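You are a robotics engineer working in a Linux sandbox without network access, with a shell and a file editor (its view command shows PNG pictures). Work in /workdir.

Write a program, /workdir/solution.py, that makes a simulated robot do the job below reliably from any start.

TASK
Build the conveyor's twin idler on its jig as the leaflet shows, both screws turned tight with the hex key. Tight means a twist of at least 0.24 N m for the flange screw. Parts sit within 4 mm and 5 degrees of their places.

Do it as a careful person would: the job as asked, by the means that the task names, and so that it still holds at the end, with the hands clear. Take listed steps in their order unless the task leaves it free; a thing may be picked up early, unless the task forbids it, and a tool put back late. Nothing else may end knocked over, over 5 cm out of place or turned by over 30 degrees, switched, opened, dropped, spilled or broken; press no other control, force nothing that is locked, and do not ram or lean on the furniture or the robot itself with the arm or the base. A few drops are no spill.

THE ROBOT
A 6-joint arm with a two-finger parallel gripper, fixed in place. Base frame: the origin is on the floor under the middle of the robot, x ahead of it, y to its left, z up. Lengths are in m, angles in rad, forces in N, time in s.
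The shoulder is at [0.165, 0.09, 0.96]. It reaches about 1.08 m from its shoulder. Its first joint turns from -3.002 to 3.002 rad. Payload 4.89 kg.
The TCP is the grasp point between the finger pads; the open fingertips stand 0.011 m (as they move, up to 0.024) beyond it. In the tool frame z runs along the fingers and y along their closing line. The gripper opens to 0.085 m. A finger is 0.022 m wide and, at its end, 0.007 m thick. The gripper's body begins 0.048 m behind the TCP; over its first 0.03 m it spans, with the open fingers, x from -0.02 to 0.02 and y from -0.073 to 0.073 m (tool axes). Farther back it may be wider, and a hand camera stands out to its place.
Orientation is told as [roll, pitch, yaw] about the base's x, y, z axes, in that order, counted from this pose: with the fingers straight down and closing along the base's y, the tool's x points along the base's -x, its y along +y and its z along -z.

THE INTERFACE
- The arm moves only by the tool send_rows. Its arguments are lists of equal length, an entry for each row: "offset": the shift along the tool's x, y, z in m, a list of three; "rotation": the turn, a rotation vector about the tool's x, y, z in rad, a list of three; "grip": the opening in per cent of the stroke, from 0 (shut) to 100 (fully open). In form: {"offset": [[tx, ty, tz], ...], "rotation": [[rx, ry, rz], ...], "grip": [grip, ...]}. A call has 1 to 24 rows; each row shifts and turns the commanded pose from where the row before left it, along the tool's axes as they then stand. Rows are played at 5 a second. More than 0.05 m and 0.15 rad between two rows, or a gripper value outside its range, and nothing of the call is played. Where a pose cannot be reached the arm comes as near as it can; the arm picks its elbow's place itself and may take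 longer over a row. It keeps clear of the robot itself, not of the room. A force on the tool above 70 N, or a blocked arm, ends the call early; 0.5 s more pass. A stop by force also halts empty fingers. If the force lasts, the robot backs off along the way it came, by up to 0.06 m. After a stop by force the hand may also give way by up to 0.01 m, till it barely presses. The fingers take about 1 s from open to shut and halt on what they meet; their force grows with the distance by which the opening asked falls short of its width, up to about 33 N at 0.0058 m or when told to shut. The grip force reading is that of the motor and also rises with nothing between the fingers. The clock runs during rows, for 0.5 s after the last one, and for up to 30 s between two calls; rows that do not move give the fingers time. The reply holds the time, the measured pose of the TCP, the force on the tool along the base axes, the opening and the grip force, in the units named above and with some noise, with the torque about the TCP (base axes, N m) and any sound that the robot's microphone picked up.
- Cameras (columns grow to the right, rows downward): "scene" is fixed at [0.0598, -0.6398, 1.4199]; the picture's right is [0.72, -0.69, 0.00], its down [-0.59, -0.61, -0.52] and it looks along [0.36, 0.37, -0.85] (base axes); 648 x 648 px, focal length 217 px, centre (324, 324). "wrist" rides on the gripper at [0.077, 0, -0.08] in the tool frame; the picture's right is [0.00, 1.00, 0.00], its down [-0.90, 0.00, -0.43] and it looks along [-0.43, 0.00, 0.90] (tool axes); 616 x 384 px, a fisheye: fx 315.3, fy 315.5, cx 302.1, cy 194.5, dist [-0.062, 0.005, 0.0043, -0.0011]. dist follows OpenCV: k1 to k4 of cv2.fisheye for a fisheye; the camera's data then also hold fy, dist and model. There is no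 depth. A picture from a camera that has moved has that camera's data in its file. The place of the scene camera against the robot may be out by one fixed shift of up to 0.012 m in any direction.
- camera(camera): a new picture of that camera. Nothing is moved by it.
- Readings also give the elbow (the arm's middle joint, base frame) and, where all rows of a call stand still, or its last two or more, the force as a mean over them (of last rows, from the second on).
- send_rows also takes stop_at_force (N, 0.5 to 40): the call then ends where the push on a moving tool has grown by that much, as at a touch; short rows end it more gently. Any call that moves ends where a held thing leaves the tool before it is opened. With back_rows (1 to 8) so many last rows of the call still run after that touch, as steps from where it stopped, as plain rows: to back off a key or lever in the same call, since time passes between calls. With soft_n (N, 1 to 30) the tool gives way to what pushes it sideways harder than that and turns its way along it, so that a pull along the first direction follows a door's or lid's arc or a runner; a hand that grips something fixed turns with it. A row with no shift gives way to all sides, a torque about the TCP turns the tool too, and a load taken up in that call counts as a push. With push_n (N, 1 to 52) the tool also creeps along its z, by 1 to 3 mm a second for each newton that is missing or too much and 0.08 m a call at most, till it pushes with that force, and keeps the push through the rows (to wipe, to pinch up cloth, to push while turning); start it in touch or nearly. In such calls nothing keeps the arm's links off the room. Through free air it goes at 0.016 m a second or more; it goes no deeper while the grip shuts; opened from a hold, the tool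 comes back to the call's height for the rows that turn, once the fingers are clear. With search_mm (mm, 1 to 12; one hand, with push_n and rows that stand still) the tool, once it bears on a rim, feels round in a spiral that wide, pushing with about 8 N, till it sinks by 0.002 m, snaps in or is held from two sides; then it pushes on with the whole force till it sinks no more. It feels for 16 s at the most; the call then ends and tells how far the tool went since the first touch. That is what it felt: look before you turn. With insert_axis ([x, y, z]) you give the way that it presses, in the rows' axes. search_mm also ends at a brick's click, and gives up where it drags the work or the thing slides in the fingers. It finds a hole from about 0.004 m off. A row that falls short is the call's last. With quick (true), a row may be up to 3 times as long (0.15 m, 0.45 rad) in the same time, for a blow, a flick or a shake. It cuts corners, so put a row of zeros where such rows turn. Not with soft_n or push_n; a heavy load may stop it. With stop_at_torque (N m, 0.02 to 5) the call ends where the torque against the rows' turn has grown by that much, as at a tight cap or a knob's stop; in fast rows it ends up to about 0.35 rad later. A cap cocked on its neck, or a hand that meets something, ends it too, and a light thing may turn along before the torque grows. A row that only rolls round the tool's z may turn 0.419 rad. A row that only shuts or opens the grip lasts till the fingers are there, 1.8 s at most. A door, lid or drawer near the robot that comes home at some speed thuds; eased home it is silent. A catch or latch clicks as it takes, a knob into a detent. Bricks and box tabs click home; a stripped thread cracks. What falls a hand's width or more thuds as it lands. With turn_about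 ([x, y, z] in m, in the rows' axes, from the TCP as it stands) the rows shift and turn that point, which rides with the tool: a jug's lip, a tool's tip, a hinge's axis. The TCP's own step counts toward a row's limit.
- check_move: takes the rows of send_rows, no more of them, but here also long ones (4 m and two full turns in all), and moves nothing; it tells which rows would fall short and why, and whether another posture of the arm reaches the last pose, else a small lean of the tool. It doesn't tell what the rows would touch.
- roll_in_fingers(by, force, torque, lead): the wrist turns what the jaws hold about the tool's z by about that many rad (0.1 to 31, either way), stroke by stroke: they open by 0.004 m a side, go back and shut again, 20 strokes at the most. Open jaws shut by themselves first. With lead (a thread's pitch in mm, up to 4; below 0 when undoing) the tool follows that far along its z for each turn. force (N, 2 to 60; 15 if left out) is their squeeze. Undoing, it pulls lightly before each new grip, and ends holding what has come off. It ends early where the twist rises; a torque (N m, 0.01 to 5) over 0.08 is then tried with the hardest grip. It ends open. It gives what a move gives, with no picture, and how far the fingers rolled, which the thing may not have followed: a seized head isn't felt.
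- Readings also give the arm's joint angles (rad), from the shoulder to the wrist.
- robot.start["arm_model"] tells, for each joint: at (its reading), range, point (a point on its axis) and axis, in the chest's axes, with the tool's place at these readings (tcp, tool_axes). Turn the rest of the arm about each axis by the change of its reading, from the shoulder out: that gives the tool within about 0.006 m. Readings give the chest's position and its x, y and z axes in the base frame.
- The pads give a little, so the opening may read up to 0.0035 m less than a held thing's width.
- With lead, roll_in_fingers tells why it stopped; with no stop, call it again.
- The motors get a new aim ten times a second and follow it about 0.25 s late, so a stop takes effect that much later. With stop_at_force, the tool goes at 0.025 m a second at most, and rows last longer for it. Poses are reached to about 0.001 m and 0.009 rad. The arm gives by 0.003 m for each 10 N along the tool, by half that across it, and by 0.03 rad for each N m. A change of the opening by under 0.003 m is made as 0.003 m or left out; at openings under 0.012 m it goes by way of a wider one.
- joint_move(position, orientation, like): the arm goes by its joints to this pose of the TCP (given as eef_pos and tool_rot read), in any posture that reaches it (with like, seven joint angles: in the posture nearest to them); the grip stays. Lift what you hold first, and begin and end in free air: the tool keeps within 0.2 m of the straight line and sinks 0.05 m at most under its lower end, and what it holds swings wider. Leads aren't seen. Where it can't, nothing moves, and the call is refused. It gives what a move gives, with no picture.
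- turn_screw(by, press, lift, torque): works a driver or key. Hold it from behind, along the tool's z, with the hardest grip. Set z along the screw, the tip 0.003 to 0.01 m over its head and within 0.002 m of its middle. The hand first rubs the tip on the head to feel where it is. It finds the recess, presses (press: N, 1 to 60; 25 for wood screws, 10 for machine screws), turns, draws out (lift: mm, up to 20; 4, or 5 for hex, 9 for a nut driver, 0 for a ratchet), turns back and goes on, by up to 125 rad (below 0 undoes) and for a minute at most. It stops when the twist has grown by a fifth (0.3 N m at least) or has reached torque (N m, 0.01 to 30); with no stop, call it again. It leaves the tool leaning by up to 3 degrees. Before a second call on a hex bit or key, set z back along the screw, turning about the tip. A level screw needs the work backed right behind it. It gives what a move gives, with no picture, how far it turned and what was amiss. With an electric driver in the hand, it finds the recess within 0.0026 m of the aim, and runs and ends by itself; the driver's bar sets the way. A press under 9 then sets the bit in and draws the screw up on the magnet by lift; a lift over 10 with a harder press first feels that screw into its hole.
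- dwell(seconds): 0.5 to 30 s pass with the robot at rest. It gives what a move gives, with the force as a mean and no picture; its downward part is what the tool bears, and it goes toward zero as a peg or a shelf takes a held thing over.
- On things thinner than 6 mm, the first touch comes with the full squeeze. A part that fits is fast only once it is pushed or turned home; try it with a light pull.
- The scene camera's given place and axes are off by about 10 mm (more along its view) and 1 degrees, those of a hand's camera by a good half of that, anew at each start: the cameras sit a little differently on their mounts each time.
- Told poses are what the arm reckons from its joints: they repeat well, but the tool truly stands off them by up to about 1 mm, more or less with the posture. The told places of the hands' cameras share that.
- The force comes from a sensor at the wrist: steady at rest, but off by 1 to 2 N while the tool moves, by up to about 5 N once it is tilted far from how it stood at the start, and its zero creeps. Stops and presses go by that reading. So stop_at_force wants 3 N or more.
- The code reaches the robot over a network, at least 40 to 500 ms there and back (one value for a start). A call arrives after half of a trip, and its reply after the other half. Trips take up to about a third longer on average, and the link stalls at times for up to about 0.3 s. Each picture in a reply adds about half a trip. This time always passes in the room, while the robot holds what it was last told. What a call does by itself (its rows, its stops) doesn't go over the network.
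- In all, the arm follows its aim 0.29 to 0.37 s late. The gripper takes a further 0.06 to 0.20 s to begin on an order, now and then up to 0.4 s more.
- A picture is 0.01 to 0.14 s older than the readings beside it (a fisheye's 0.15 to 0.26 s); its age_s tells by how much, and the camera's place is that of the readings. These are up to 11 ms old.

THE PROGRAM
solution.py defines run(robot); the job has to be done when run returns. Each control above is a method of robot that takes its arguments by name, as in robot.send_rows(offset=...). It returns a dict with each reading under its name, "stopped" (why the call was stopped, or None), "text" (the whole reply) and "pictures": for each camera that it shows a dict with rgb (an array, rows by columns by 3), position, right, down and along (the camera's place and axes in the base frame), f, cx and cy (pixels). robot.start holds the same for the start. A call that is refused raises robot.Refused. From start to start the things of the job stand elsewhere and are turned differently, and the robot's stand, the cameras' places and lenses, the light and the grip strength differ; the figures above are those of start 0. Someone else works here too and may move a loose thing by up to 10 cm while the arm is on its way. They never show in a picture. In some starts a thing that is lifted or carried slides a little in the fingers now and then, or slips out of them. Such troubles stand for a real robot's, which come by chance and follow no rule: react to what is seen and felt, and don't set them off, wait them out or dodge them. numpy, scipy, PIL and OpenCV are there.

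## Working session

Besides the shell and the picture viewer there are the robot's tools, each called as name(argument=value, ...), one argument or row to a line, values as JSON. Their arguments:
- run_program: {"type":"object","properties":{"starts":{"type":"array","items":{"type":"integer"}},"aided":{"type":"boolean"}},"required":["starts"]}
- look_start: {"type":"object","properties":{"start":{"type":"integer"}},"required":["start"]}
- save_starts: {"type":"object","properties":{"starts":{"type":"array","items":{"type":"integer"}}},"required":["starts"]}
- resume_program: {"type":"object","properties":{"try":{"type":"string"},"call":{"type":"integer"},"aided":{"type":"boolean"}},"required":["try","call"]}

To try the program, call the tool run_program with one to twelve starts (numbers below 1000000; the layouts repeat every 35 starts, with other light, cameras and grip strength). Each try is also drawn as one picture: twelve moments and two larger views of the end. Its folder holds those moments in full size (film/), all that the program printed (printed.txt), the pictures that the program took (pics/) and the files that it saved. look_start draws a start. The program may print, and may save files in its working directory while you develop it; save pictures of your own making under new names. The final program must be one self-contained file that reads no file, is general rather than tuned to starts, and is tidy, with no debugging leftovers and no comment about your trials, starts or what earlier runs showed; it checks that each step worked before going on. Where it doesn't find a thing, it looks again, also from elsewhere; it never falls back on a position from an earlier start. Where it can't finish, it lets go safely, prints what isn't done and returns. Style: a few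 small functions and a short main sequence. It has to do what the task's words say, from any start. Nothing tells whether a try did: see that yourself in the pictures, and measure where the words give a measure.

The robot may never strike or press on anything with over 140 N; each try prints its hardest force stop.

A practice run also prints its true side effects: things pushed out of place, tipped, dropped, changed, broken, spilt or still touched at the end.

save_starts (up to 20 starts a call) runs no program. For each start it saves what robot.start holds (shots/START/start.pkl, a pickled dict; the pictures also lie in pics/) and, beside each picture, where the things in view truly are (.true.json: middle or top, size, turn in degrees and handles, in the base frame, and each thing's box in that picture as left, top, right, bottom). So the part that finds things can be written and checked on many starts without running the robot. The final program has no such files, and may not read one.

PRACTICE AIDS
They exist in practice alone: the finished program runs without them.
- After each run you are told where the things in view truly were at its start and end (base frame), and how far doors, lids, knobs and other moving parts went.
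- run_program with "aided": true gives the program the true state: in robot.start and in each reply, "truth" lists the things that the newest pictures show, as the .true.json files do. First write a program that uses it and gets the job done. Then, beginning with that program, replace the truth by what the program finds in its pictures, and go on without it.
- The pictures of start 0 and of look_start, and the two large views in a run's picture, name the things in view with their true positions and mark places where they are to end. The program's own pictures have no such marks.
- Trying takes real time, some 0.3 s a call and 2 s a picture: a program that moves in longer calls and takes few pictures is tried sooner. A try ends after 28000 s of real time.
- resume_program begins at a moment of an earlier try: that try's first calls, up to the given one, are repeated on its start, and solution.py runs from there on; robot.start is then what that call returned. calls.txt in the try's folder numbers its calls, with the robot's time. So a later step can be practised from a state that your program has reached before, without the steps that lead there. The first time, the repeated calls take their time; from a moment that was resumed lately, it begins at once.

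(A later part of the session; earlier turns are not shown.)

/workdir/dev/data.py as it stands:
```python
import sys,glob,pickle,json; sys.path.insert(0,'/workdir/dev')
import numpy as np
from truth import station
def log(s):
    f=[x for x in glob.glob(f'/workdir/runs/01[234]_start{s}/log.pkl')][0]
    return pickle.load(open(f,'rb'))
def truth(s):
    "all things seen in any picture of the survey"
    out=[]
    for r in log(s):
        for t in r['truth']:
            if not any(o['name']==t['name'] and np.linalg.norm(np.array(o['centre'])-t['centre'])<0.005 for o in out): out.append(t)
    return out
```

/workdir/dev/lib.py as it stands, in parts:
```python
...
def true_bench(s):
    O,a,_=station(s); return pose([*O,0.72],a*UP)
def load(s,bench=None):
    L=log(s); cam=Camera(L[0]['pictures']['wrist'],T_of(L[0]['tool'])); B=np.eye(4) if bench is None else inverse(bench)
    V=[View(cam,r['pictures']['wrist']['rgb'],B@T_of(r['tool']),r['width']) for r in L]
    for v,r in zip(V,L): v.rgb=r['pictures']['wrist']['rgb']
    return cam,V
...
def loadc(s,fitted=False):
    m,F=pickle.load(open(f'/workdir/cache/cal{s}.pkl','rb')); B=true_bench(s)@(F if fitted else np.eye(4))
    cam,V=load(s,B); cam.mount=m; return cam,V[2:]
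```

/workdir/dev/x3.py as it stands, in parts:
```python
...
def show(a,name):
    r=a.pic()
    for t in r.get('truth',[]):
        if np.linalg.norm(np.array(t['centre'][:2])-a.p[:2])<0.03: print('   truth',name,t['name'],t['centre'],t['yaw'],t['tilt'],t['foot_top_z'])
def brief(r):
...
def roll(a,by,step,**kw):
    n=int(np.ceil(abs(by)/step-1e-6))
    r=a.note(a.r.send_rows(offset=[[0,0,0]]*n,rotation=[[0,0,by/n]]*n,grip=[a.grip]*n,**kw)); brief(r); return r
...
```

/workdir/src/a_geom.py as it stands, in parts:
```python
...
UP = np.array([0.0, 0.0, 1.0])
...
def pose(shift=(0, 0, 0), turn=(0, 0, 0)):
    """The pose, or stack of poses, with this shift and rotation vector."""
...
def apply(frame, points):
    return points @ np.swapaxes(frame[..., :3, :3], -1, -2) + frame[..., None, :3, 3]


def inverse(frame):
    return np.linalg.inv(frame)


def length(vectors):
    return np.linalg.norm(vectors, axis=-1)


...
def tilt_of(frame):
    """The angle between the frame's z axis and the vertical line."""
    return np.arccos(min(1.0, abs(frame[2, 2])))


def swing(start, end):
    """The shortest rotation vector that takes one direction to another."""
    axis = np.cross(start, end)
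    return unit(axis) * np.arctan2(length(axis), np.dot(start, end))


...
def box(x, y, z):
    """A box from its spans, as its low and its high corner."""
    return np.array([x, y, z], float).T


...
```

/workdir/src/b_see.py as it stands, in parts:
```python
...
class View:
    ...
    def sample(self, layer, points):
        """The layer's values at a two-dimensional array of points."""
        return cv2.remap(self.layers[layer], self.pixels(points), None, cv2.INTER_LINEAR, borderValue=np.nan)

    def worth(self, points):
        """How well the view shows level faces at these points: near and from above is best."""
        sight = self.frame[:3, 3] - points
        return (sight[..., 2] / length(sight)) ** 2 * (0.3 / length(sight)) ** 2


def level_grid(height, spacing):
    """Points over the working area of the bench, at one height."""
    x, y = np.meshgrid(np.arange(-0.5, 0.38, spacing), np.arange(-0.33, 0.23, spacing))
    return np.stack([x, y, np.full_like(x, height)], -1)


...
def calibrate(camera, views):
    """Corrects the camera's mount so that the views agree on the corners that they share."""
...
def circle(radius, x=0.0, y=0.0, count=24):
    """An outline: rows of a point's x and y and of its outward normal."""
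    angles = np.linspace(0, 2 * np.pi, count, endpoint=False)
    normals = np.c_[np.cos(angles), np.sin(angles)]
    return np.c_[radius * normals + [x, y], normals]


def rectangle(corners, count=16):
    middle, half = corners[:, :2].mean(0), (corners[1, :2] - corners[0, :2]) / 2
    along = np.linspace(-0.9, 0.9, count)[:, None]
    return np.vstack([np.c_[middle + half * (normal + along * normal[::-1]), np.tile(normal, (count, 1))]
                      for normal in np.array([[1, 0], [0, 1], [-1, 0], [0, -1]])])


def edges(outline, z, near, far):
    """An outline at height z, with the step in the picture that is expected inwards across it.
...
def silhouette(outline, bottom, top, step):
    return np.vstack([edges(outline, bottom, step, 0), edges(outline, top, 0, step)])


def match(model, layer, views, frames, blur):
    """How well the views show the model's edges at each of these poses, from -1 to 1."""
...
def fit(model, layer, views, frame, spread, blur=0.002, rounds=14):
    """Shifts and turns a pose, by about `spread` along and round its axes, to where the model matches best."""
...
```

View /workdir/pics/comp.png

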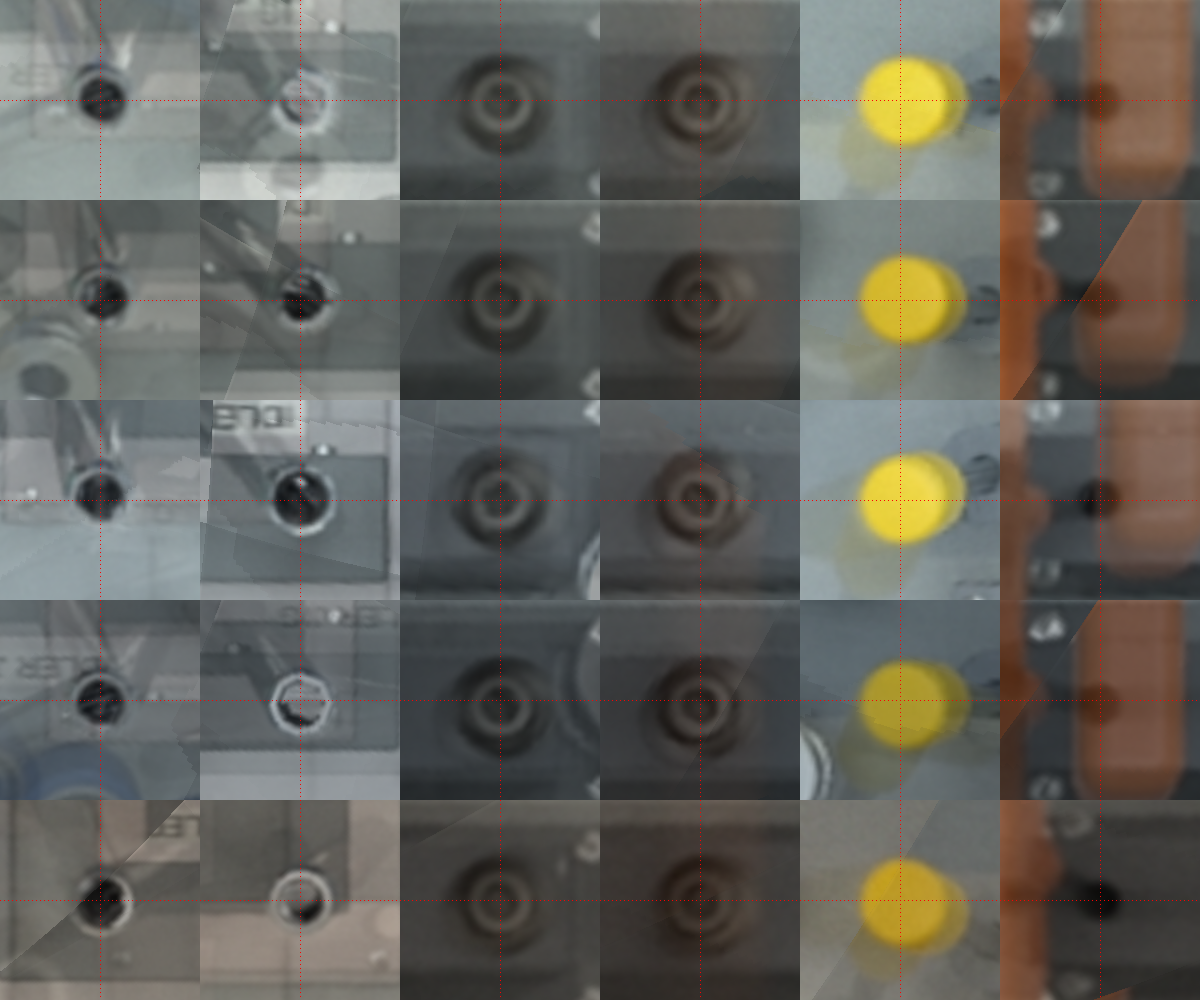

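```bash
cd /workdir
cat > src/c_bench.py <<'E'

# ------------------------------------------------------------------------------- the bench and its parts

BORE = 0.0074
SHAFTS = (-0.036, 0.036)
SEAT, SHAFT_TOP = 0.018, 0.115
SCREWS = np.array([[-0.14, 0.12, 0.044], [-0.18, 0.12, 0.044]])  # the tops of screws, key and pin in their holders
KEY = np.array([-0.23, 0.12, 0.109])
PIN = np.array([0.115, 0.135, 0.108])
PLATES = [box((-0.2595, -0.1105), (0.096, 0.144), (0, 0.006)),
          box((-0.299, -0.101), (-0.0665, 0.0665), (0, 0.006)),
          box((0.0995, 0.2805), (-0.1005, 0.1005), (0, 0.006)),
          box((-0.0755, 0.0755), (-0.046, 0.046), (0, 0.006)),
          box((-0.0555, 0.0555), (-0.02, 0.02), (0.006, SEAT))]
BENCH_EDGES = np.vstack([silhouette(rectangle(plate), *plate[:, 2], -1) for plate in PLATES])

Kind = namedtuple("Kind", "name radius height layer model")  # a part's frame is in the middle of its top face


def block_edges():
    lobes = np.vstack([circle(0.021, x) for x in SHAFTS])
    lobes = lobes[(abs(lobes[:, 0]) > 0.036) | (abs(lobes[:, 1]) > 0.013)]
    waist = rectangle(box((-0.016, 0.016), (-0.0112, 0.0112), (0, 0)), 5)
    races = [edges(circle(0.0158, x), 0, -1, -1) for x in SHAFTS]
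    return np.vstack([silhouette(np.vstack([lobes, waist[waist[:, 2] == 0]]), -0.014, 0, 1), *races])


BLOCK = Kind("bearing block", 0.021, 0.014, "blue", block_edges())
PULLEY = Kind("pulley", 0.0175, 0.013, "tone",
              np.vstack([edges(circle(BORE), 0, -1, -1), edges(circle(0.0175), 0, 1, 0.5)]))
LONG = Kind("long spacer", 0.012, 0.02, "tone",
            np.vstack([edges(circle(BORE), 0, -1, -1), edges(circle(0.012), 0, 1, 1)]))
SHORT = Kind("short spacer", 0.012, 0.009, "tone",
             np.vstack([silhouette(circle(0.012), -0.009, 0, -1), edges(circle(0.012), 0, 0.3, 0),
                        edges(circle(BORE), 0, 0, -0.3)]))


def best_views(views, point, count=6):
    worths = [view.worth(point) * np.isfinite(view.sample("tone", point + 0.02 * PROBES)).mean() ** 3 for view in views]
    return [views[i] for i in np.argsort(worths)[::-1][:count] if worths[i] > 0.15 * max(worths)]


PROBES = edges(circle(1, count=8), 0, 0, 0)[None, :, :3]


def blended(views, layer, height, spacing=0.0015):
    """The bench from straight above, for what lies at this height."""
    grid = level_grid(height, spacing)
    values = np.array([view.sample(layer, grid) for view in views])
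    weights = np.array([view.worth(grid) ** 2 for view in views]) * np.isfinite(values)
    return grid, ((np.nan_to_num(values) * weights).sum(0) / (weights.sum(0) + 1e-9)).astype(np.float32)


def peaks(response, least):
    rows, columns = np.nonzero((response > least) & (response >= cv2.dilate(response, np.ones((11, 11)))))
    return sorted(zip(rows, columns), key=lambda at: -response[at])


def ring_guesses(views):
    """Where something round is darker than all that is about it: a bore, or a black spacer."""
    for kinds, heights, inner, outer in (((PULLEY, LONG), (0.014, 0.02, 0.026, 0.033), 3, 6.7),
                                         ((SHORT,), (0.006, 0.012, 0.02), 6, 11)):
        grids, responses = [], []
        for height in heights:
            grid, tone = blended(views, "tone", height)
            tone = np.log(cv2.GaussianBlur(tone, (0, 0), 0.8) + 0.1)
            steps = [np.roll(tone, np.rint(outer * way).astype(int), (0, 1))
                     - np.roll(tone, np.rint(inner * way).astype(int), (0, 1)) for way in circle(1, count=12)[:, :2]]
            grids.append(grid)
            responses.append(np.sort(steps, 0)[:6].mean(0))
        level = np.argmax(responses, 0)
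        for at in peaks(np.max(responses, 0), 0.06):
            yield kinds, pose(grids[level[at]][at])


def block_guesses(views):
    grid, blue = blended(views, "blue", 0.016)
    x, y = np.meshgrid(*[np.arange(-44, 45) * 0.0015] * 2)
    angles, responses = np.linspace(0, np.pi, 24, endpoint=False), []
    for angle in angles:
        along, across = abs(x * np.cos(angle) + y * np.sin(angle)), abs(y * np.cos(angle) - x * np.sin(angle))
        off_axis = np.hypot(along - SHAFTS[1], across)
        outside = np.minimum(off_axis - BLOCK.radius, np.maximum(along - SHAFTS[1], across - 0.011))
        body = (outside < 0) & (off_axis > 0.015)
        rest = (outside < 0.008) & ~body
        responses.append(cv2.filter2D(blue, -1, body / body.sum() - rest / rest.sum()))
    for at in peaks(np.max(responses, 0), 0.15)[:10]:
        yield (BLOCK,), pose(grid[at], angles[np.argmax([response[at] for response in responses])] * UP)


def locate(kind, views, guess):
    spread = [0.003, 0.003, 0.005, 0.12, 0.08, 0.08] if kind is BLOCK else [0.002, 0.002, 0.004, 0.2, 0.2, 0]
    return fit(kind.model, kind.layer, best_views(views, guess[:3, 3]), guess, spread, 0.0025)

E
cd dev && cat > t_det.py <<'E'
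from lib import *
NAME={'bearing block':BLOCK,'belt pulley':PULLEY,'long spacer':LONG,'short spacer':SHORT}
for s in range(int(sys.argv[1]),35,int(sys.argv[2])):
    cam,V=loadc(s); t=time.time(); G=list(ring_guesses(V))+list(block_guesses(V)); t1=time.time()
    R=[(k.name,g,*locate(k,V,g)) for kinds,g in G for k in kinds]
    print(s,len(G),round(t1-t,1),round(time.time()-t1,1),flush=True)
    pickle.dump(R,open(f'/workdir/cache/det{s}.pkl','wb'))
E
cat > t_det2.py <<'E'
from lib import *
NAME={'bearing block':BLOCK,'belt pulley':PULLEY,'long spacer':LONG,'short spacer':SHORT}
good={k.name:[] for k in NAME.values()}; bad={k.name:[] for k in NAME.values()}
for s in range(35):
    R=pickle.load(open(f'/workdir/cache/det{s}.pkl','rb')); B=inverse(true_bench(s)); T=[(NAME[t['name']],apply(B,np.array([t['centre']]))[0],t['tilt']) for t in truth(s) if t['name'] in NAME]
    assert len(T)==12
    mid=lambda k,F:F[:3,3]-F[:3,2]*k.height/2
    for k,c,tilt in T:
        m=[(sc,F) for n,g,F,sc in R if n==k.name and length(mid(k,F)-c)<0.012]
        if not m: print('MISS',s,k.name,c.round(3),tilt); continue
        sc,F=max(m,key=lambda x:x[0]); good[k.name].append([sc,*(mid(k,F)-c)*1000,np.degrees(tilt_of(F))-tilt,s,tilt,*c[:2]])
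    for n,g,F,sc in R:
        k=[k for k in NAME.values() if k.name==n][0]
        if not any(kk is k and length(mid(k,F)-c)<0.012 for kk,c,_ in T):
            near=min(T,key=lambda t:length(t[1]-F[:3,3])); bad[n].append((round(sc,2).item(),s,F[:3,3].round(3).tolist(),round(np.degrees(tilt_of(F))),near[0].name[:5] if length(near[1]-F[:3,3])<0.05 else ''))
np.set_printoptions(suppress=True,linewidth=150)
for n in good:
    A=np.array(good[n]); print(n,len(A),'score pct',np.percentile(A[:,0],[0,5,50,100]).round(2),'mean',A[:,1:5].mean(0).round(2),'sd',A[:,1:5].std(0).round(2))
    print(A[np.argsort(A[:,0])[:3]].round(2)); print(A[np.argsort(-abs(A[:,1:5]/[1,1,1,3]).max(1))[:3]].round(2))
    print('  bad',len(bad[n]),sorted(bad[n],reverse=True)[:int(sys.argv[1])])
E
export OMP_NUM_THREADS=1 OPENBLAS_NUM_THREADS=1; (python3 t_det.py 0 2 > /tmp/a.txt 2>&1 & python3 t_det.py 1 2 > /tmp/b.txt 2>&1; wait); tail -n 4 /tmp/a.txt; python3 t_det2.py 8
```

```text
28 199 2.6 18.2
30 229 2.6 19.8
32 214 2.6 17.9
34 202 2.6 16.6
bearing block 70 score pct [0.66 0.7  0.74 0.78] mean [-0.06 -0.25  0.43  1.08] sd [0.52 0.5  0.77 2.12]
[[ 0.66 -0.19  0.25  2.08  2.58  3.    2.   -0.28  0.08]
 [ 0.7  -0.03  0.12  1.5   5.27 33.    0.   -0.04  0.16]
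 [ 0.7   0.46 -0.54  0.11  0.71  3.    3.   -0.07 -0.09]]
[[ 0.72 -0.18 -1.11 -0.73  6.53 28.    0.   -0.25 -0.11]
 [ 0.73  0.31 -0.65  0.02  6.37 32.    0.    0.   -0.12]
 [ 0.73  0.14 -0.28  2.1   0.09 16.    0.   -0.06  0.12]]
  bad 12 [(0.6, 21, [-0.15, -0.003, 0.027], 4, ''), (0.58, 12, [0.033, 0.117, 0.016], 1, ''), (0.49, 31, [-0.223, -0.001, 0.026], 4, 'beari'), (0.4, 20, [0.093, 0.095, 0.02], 6, 'beari'), (0.39, 9, [-0.136, -0.04, 0.016], 7, ''), (0.38, 24, [-0.291, 0.058, 0.018], 4, ''), (0.38, 11, [-0.31, 0.104, 0.02], 6, ''), (0.36, 14, [0.068, 0.086, 0.014], 2, '')]
pulley 210 score pct [0.46 0.59 0.75 0.87] mean [-0.06  0.11 -0.11  4.62] sd [0.57 0.66 0.83 2.51]
[[ 0.46  1.16 -1.47 -2.59  8.29 11.   10.    0.3  -0.07]
 [ 0.55  0.65  0.81 -0.81  7.62  2.    0.    0.31 -0.15]
 [ 0.56 -0.29  0.73 -1.4   6.59 11.    0.    0.29 -0.2 ]]
[[  0.56  -0.65   0.49  -2.78 -15.88  10.    20.    -0.28   0.07]
 [  0.69   0.1   -1.61  -0.29  11.43  30.     0.    -0.3    0.15]
 [  0.67  -0.19   1.57   0.23  10.37  12.     0.     0.31   0.03]]
  bad 4324 [(0.81, 29, [0.002, 0.136, 0.014], 3, 'beari'), (0.8, 14, [-0.037, 0.068, 0.015], 3, 'beari'), (0.8, 12, [-0.001, 0.124, 0.015], 4, 'beari'), (0.8, 6, [-0.051, 0.086, 0.014], 4, 'beari'), (0.8, 4, [-0.004, 0.144, 0.015], 4, 'beari'), (0.79, 11, [-0.002, 0.052, 0.019], 5, 'beari'), (0.78, 30, [-0.016, 0.104, 0.014], 4, 'beari'), (0.78, 29, [-0.062, 0.102, 0.014], 3, 'beari')]
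long spacer 70 score pct [0.65 0.72 0.81 0.85] mean [ 0.1   0.02 -0.45  0.98] sd [0.53 0.53 0.49 0.94]
[[ 0.65 -0.29 -0.06  0.68  3.52 16.    0.    0.13  0.18]
 [ 0.69 -0.71  0.73  0.21 -1.65 33.   29.    0.24 -0.11]
 [ 0.69  0.31  0.23 -0.15 -0.84 32.   23.    0.28 -0.1 ]]
[[ 0.83 -1.99 -0.31 -0.14  3.52  1.    0.    0.21  0.15]
 [ 0.76 -0.41  0.53  1.64 -0.96 22.   22.    0.29 -0.06]
 [ 0.83  1.2   1.61 -0.73  1.36  4.    0.    0.33  0.02]]
  bad 4458 [(0.71, 24, [-0.313, 0.029, 0.019], 5, 'beari'), (0.71, 24, [-0.382, 0.049, 0.015], 13, 'beari'), (0.71, 12, [-0.001, 0.124, 0.014], 7, 'beari'), (0.7, 28, [-0.387, 0.045, 0.014], 9, 'beari'), (0.7, 20, [-0.373, 0.044, 0.016], 11, 'beari'), (0.7, 9, [-0.231, -0.012, 0.028], 5, 'beari'), (0.69, 31, [-0.223, 0.033, 0.028], 7, 'beari'), (0.69, 27, [-0.305, 0.088, 0.018], 18, 'beari')]
short spacer 70 score pct [0.41 0.5  0.6  0.68] mean [ 0.06 -0.17  0.5   4.58] sd [0.49 0.55 0.8  5.06]
[[ 0.41 -0.21 -0.6   1.04 -8.57 10.   16.   -0.09  0.01]
 [ 0.46 -0.41 -0.09  0.28  2.76 17.   21.    0.09  0.04]
 [ 0.47  0.58  0.12  2.05 15.88 31.    0.    0.07  0.01]]
[[ 0.52  0.24 -0.41 -0.46 32.95 25.    0.    0.19  0.17]
 [ 0.53  0.34  0.13  0.19 19.25  9.    0.    0.07 -0.02]
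 [ 0.47  0.58  0.12  2.05 15.88 31.    0.    0.07  0.01]]
  bad 2884 [(0.69, 7, [-0.272, -0.064, 0.032], 5, 'beari'), (0.67, 30, [-0.015, 0.105, 0.018], 15, 'beari'), (0.67, 20, [0.025, 0.079, 0.02], 15, 'beari'), (0.67, 11, [-0.294, 0.019, 0.023], 15, 'beari'), (0.67, 7, [-0.293, 0.004, 0.026], 15, 'beari'), (0.66, 24, [-0.313, 0.031, 0.023], 22, 'beari'), (0.66, 19, [-0.1, 0.027, 0.023], 11, 'beari'), (0.66, 18, [0.005, 0.161, 0.018], 19, 'beari')]
```

```bash
cd /workdir/dev && cat > t_det3.py <<'E'
from lib import *
NAME={'bearing block':BLOCK,'belt pulley':PULLEY,'long spacer':LONG,'short spacer':SHORT}; K={k.name:k for k in NAME.values()}
bad={k:[] for k in K}; rank={k:[] for k in K}; cross=[]; flat={k:[] for k in K}
for s in range(35):
    R=pickle.load(open(f'/workdir/cache/det{s}.pkl','rb')); B=inverse(true_bench(s)); T=[(NAME[t['name']],apply(B,np.array([t['centre']]))[0],t['tilt']) for t in truth(s) if t['name'] in NAME]
    mid=lambda k,F:F[:3,3]-F[:3,2]*k.height/2
    blocks=[max([(sc,F) for n,g,F,sc in R if n==BLOCK.name and length(mid(k,F)-c)<0.012],key=lambda x:x[0])[1] for k,c,_ in T if k is BLOCK]
    cam,V=loadc(s)
    for k,c,tilt in T:
        RR=[r for r in R if r[0]==k.name]
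        m=[(sc,i,F) for i,(n,g,F,sc) in enumerate(RR) if length(mid(k,F)-c)<0.012]; sc,i,F=max(m,key=lambda x:x[0]); rank[k.name].append(min(j for a,j,_ in m if a>sc-0.03))
        G=pose(F[:3,3],swing(F[:3,2],UP))@pose(-F[:3,3])@F
        G,s2=fit(k.model,k.layer,best_views(V,F[:3,3]),G,[0.001,0.001,0.001,0,0,0.01],0.0012,6); flat[k.name].append((tilt,round(sc-s2,3),round(np.degrees(tilt_of(F))),s))
        if k is not BLOCK:
            o=max([(s3,n) for n,g,F3,s3 in R if n!=k.name and n!=BLOCK.name and length(F3[:2,3]-F[:2,3])<0.02]+[(0,'')]); cross.append((round(sc-o[0],2).item(),k.name,o[1],s))
    for n,g,F,sc in R:
        if n==BLOCK.name or any(length(F[:2,3]-c[:2])<0.025 for _,c,_ in T): continue
        if any(np.hypot(max(0,abs(q[0])-0.036),q[1])<0.03 for q in [(inverse(b)@F)[:3,3] for b in blocks]): continue
        bad[n].append((round(sc,2).item(),s,F[:3,3].round(3).tolist(),round(np.degrees(tilt_of(F)))))
print(sorted(cross)[:8])
for n in K:
    print(n,'rank',sorted(rank[n])[-6:],'\n bad',sorted(bad[n],reverse=True)[:14])
    print(' flat worst',sorted([(d.item(),a,s) for t,d,a,s in flat[n] if t<2])[-6:],'\n tilted least',sorted([(d.item(),t,a) for t,d,a,s in flat[n] if t>=6])[:8])
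E
python3 t_det3.py
```

```text
[(0.08, 'pulley', 'long spacer', 11), (0.14, 'pulley', 'long spacer', 11), (0.15, 'pulley', 'long spacer', 29), (0.16, 'pulley', 'long spacer', 2), (0.16, 'pulley', 'long spacer', 15), (0.16, 'pulley', 'long spacer', 16), (0.16, 'pulley', 'long spacer', 33), (0.17, 'pulley', 'long spacer', 6)]
bearing block rank [1, 1, 1, 1, 1, 1] 
 bad []
 flat worst [(0.005, 5, 7), (0.005, 5, 33), (0.006, 5, 30), (0.007, 0, 17), (0.008, 7, 28), (0.009, 6, 32)] 
 tilted least [(0.015, 9, 6), (0.03, 9, 8), (0.03, 11, 10), (0.039, 6, 5), (0.062, 12, 12), (0.067, 7, 6), (0.069, 12, 11), (0.075, 7, 6)]
pulley rank [10, 10, 11, 11, 11, 11] 
 bad [(0.44, 19, [0.205, -0.208, 0.048], 21), (0.43, 18, [0.206, -0.222, 0.048], 26), (0.42, 22, [0.135, -0.242, 0.049], 26), (0.42, 16, [0.147, -0.211, 0.049], 16), (0.41, 30, [0.133, -0.221, 0.047], 31), (0.41, 30, [-0.037, -0.25, 0.049], 10), (0.41, 27, [0.143, -0.214, 0.047], 28), (0.41, 9, [0.159, -0.234, 0.048], 39), (0.41, 8, [0.18, -0.226, 0.049], 22), (0.41, 3, [0.129, -0.25, 0.048], 21), (0.41, 1, [0.171, -0.206, 0.046], 18), (0.4, 32, [0.201, -0.226, 0.048], 20), (0.4, 28, [0.182, -0.214, 0.048], 30), (0.4, 24, [0.22, -0.246, 0.047], 25)]
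 flat worst [(0.036, 8, 14), (0.037, 8, 33), (0.037, 10, 12), (0.041, 7, 14), (0.048, 8, 26), (0.067, 8, 30)] 
 tilted least [(-0.001, 20, 4), (0.015, 8, 9), (0.017, 9, 13), (0.032, 14, 19), (0.035, 19, 22), (0.036, 7, 8), (0.038, 7, 13), (0.044, 10, 15)]
long spacer rank [11, 11, 14, 15, 15, 17] 
 bad [(0.41, 22, [0.058, -0.236, 0.052], 57), (0.39, 21, [0.134, -0.22, 0.048], 49), (0.39, 18, [0.129, -0.228, 0.051], 63), (0.39, 14, [0.127, -0.242, 0.048], 57), (0.39, 9, [0.158, -0.234, 0.049], 65), (0.39, 7, [0.053, -0.237, 0.05], 59), (0.39, 3, [0.052, -0.242, 0.051], 58), (0.38, 20, [0.011, -0.244, 0.051], 57), (0.38, 18, [0.206, -0.223, 0.049], 47), (0.37, 30, [0.133, -0.221, 0.048], 57), (0.37, 27, [0.142, -0.214, 0.049], 55), (0.37, 26, [0.186, -0.202, 0.051], 55), (0.37, 26, [0.162, -0.202, 0.049], 62), (0.37, 21, [0.235, -0.216, 0.049], 60)]
 flat worst [(0.001, 2, 10), (0.001, 2, 10), (0.001, 2, 15), (0.001, 2, 17), (0.001, 4, 1), (0.002, 4, 16)] 
 tilted least [(0.064, 18, 18), (0.119, 18, 17), (0.248, 29, 27), (0.252, 26, 26), (0.259, 23, 22), (0.263, 23, 22), (0.265, 23, 22), (0.321, 22, 21)]
short spacer rank [1, 1, 1, 1, 1, 1] 
 bad [(0.39, 34, [-0.094, -0.226, 0.025], 19), (0.39, 32, [-0.013, -0.234, 0.026], 25), (0.39, 30, [-0.079, -0.245, 0.023], 23), (0.39, 29, [-0.122, -0.212, 0.025], 16), (0.39, 28, [-0.031, -0.23, 0.024], 17), (0.39, 27, [-0.069, -0.249, 0.026], 21), (0.39, 19, [-0.007, -0.232, 0.024], 23), (0.39, 18, [-0.008, -0.225, 0.026], 27), (0.39, 11, [-0.036, -0.226, 0.026], 21), (0.38, 33, [-0.128, -0.199, 0.026], 14), (0.38, 28, [-0.031, -0.23, 0.024], 21), (0.38, 26, [-0.05, -0.212, 0.025], 15), (0.38, 25, [-0.03, -0.212, 0.025], 27), (0.38, 23, [-0.035, -0.22, 0.026], 12)]
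 flat worst [(0.016, 11, 2), (0.018, 6, 20), (0.022, 5, 32), (0.022, 33, 25), (0.025, 16, 31), (0.056, 19, 9)] 
 tilted least [(0.006, 16, 7), (0.02, 21, 24), (0.047, 21, 23), (0.067, 23, 24), (0.087, 18, 18), (0.088, 22, 22), (0.097, 26, 30), (0.11, 28, 28)]
```

```bash
cd /workdir/dev && cat > t_model.py <<'E'
from lib import *
NAME={'bearing block':BLOCK,'belt pulley':PULLEY,'long spacer':LONG,'short spacer':SHORT}
tests={'pulley':[(BORE,0,-1,0),(BORE,0,0,-1),(0.0175,0,1,0),(0.0175,0,0,1),(0.0175,-0.013,-1,0),(0.0175,-0.011,1,0),(0.015,-0.011,-1,0)],
 'long spacer':[(BORE,0,-1,0),(BORE,0,0,-1),(0.012,0,1,0),(0.012,0,0,1)],
 'short spacer':[(0.012,-0.009,-1,0),(0.012,0,0,-1),(0.012,0,1,0),(BORE,0,0,-1),(BORE,0,1,0),(BORE,-0.009,0,1),(BORE,0,-1,0)],
 'bearing block':[(0.021,-0.014,1,0),(0.021,0,0,1),(0.0158,0,-1,0),(0.0158,0,0,-1)]}
dr=np.arange(-0.002,0.0021,0.00025); dz=np.arange(-0.004,0.0041,0.0005); A={n:np.zeros((len(t),len(dr),len(dz))) for n,t in tests.items()}; N={n:0 for n in tests}
for s in range(0,35,2):
    R=pickle.load(open(f'/workdir/cache/det{s}.pkl','rb')); B=inverse(true_bench(s)); cam,V=loadc(s); Fb=pickle.load(open(f'/workdir/cache/cal{s}.pkl','rb'))[1]
    for t in truth(s):
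        if t['name'] not in NAME or t['tilt']>0: continue
        k=NAME[t['name']]; c=apply(B,np.array([t['centre']]))[0]
        sc,F=max([(sc,F) for n,g,F,sc in R if n==k.name and length(F[:2,3]-c[:2])<0.012],key=lambda x:x[0])
        G=pose(F[:3,3],swing(F[:3,2],UP))@pose(-F[:3,3])@F; G[2,3]=t['foot_top_z'][0]-0.72+k.height+0.0004; W=best_views(V,c)
        G,_=fit(k.model,k.layer,W,G,[0.001,0.001,0,0,0,0.01],0.0012,6); N[k.name]+=1
        for i,(r,z,a,b) in enumerate(tests[k.name]):
            for j,d in enumerate(dr):
                o=circle(r+d) if k is not BLOCK else np.vstack([circle(r+d,x) for x in SHAFTS])
                if k is BLOCK and r>0.02: o=o[(abs(o[:,0])>0.036)|(abs(o[:,1])>0.014)]
                A[k.name][i,j]+=match(edges(o,z,a,b),k.layer,W,G@pose(dz[:,None]*UP),0.0009)
for n in tests:
    for t,a in zip(tests[n],A[n]/N[n]):
        j,k=np.unravel_index(a.argmax(),a.shape); print(n,t,'-> r %.2f z %.1f score %.2f (nominal %.2f)'%(1000*(t[0]+dr[j]),1000*(t[1]+dz[k]),a.max(),a[8,8]))
E
python3 t_model.py
```

```text
pulley (0.0074, 0, -1, 0) -> r 8.15 z 0.0 score 0.78 (nominal 0.74)
pulley (0.0074, 0, 0, -1) -> r 8.15 z -2.5 score 0.75 (nominal 0.73)
pulley (0.0175, 0, 1, 0) -> r 16.25 z -1.5 score 0.68 (nominal 0.60)
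pulley (0.0175, 0, 0, 1) -> r 16.75 z -1.0 score 0.58 (nominal 0.49)
pulley (0.0175, -0.013, -1, 0) -> r 19.50 z -10.5 score 0.22 (nominal -0.03)
pulley (0.0175, -0.011, 1, 0) -> r 16.50 z -10.5 score 0.45 (nominal 0.25)
pulley (0.015, -0.011, -1, 0) -> r 17.00 z -15.0 score -0.03 (nominal -0.16)
long spacer (0.0074, 0, -1, 0) -> r 7.40 z -0.5 score 0.80 (nominal 0.80)
long spacer (0.0074, 0, 0, -1) -> r 7.40 z -1.5 score 0.79 (nominal 0.77)
long spacer (0.012, 0, 1, 0) -> r 11.75 z -0.5 score 0.74 (nominal 0.74)
long spacer (0.012, 0, 0, 1) -> r 12.00 z 0.0 score 0.71 (nominal 0.71)
short spacer (0.012, -0.009, -1, 0) -> r 12.25 z -7.5 score 0.68 (nominal 0.67)
short spacer (0.012, 0, 0, -1) -> r 12.00 z -1.0 score 0.64 (nominal 0.62)
short spacer (0.012, 0, 1, 0) -> r 10.00 z -4.0 score 0.29 (nominal 0.01)
short spacer (0.0074, 0, 0, -1) -> r 9.40 z 3.5 score 0.52 (nominal 0.37)
short spacer (0.0074, 0, 1, 0) -> r 6.40 z -3.0 score 0.35 (nominal 0.25)
short spacer (0.0074, -0.009, 0, 1) -> r 6.40 z -6.0 score 0.53 (nominal 0.44)
short spacer (0.0074, 0, -1, 0) -> r 9.40 z 0.5 score 0.14 (nominal -0.25)
bearing block (0.021, -0.014, 1, 0) -> r 20.50 z -12.0 score 0.66 (nominal 0.58)
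bearing block (0.021, 0, 0, 1) -> r 21.00 z -1.0 score 0.69 (nominal 0.68)
bearing block (0.0158, 0, -1, 0) -> r 16.55 z 0.0 score 0.73 (nominal 0.69)
bearing block (0.0158, 0, 0, -1) -> r 16.55 z -0.5 score 0.72 (nominal 0.69)
```

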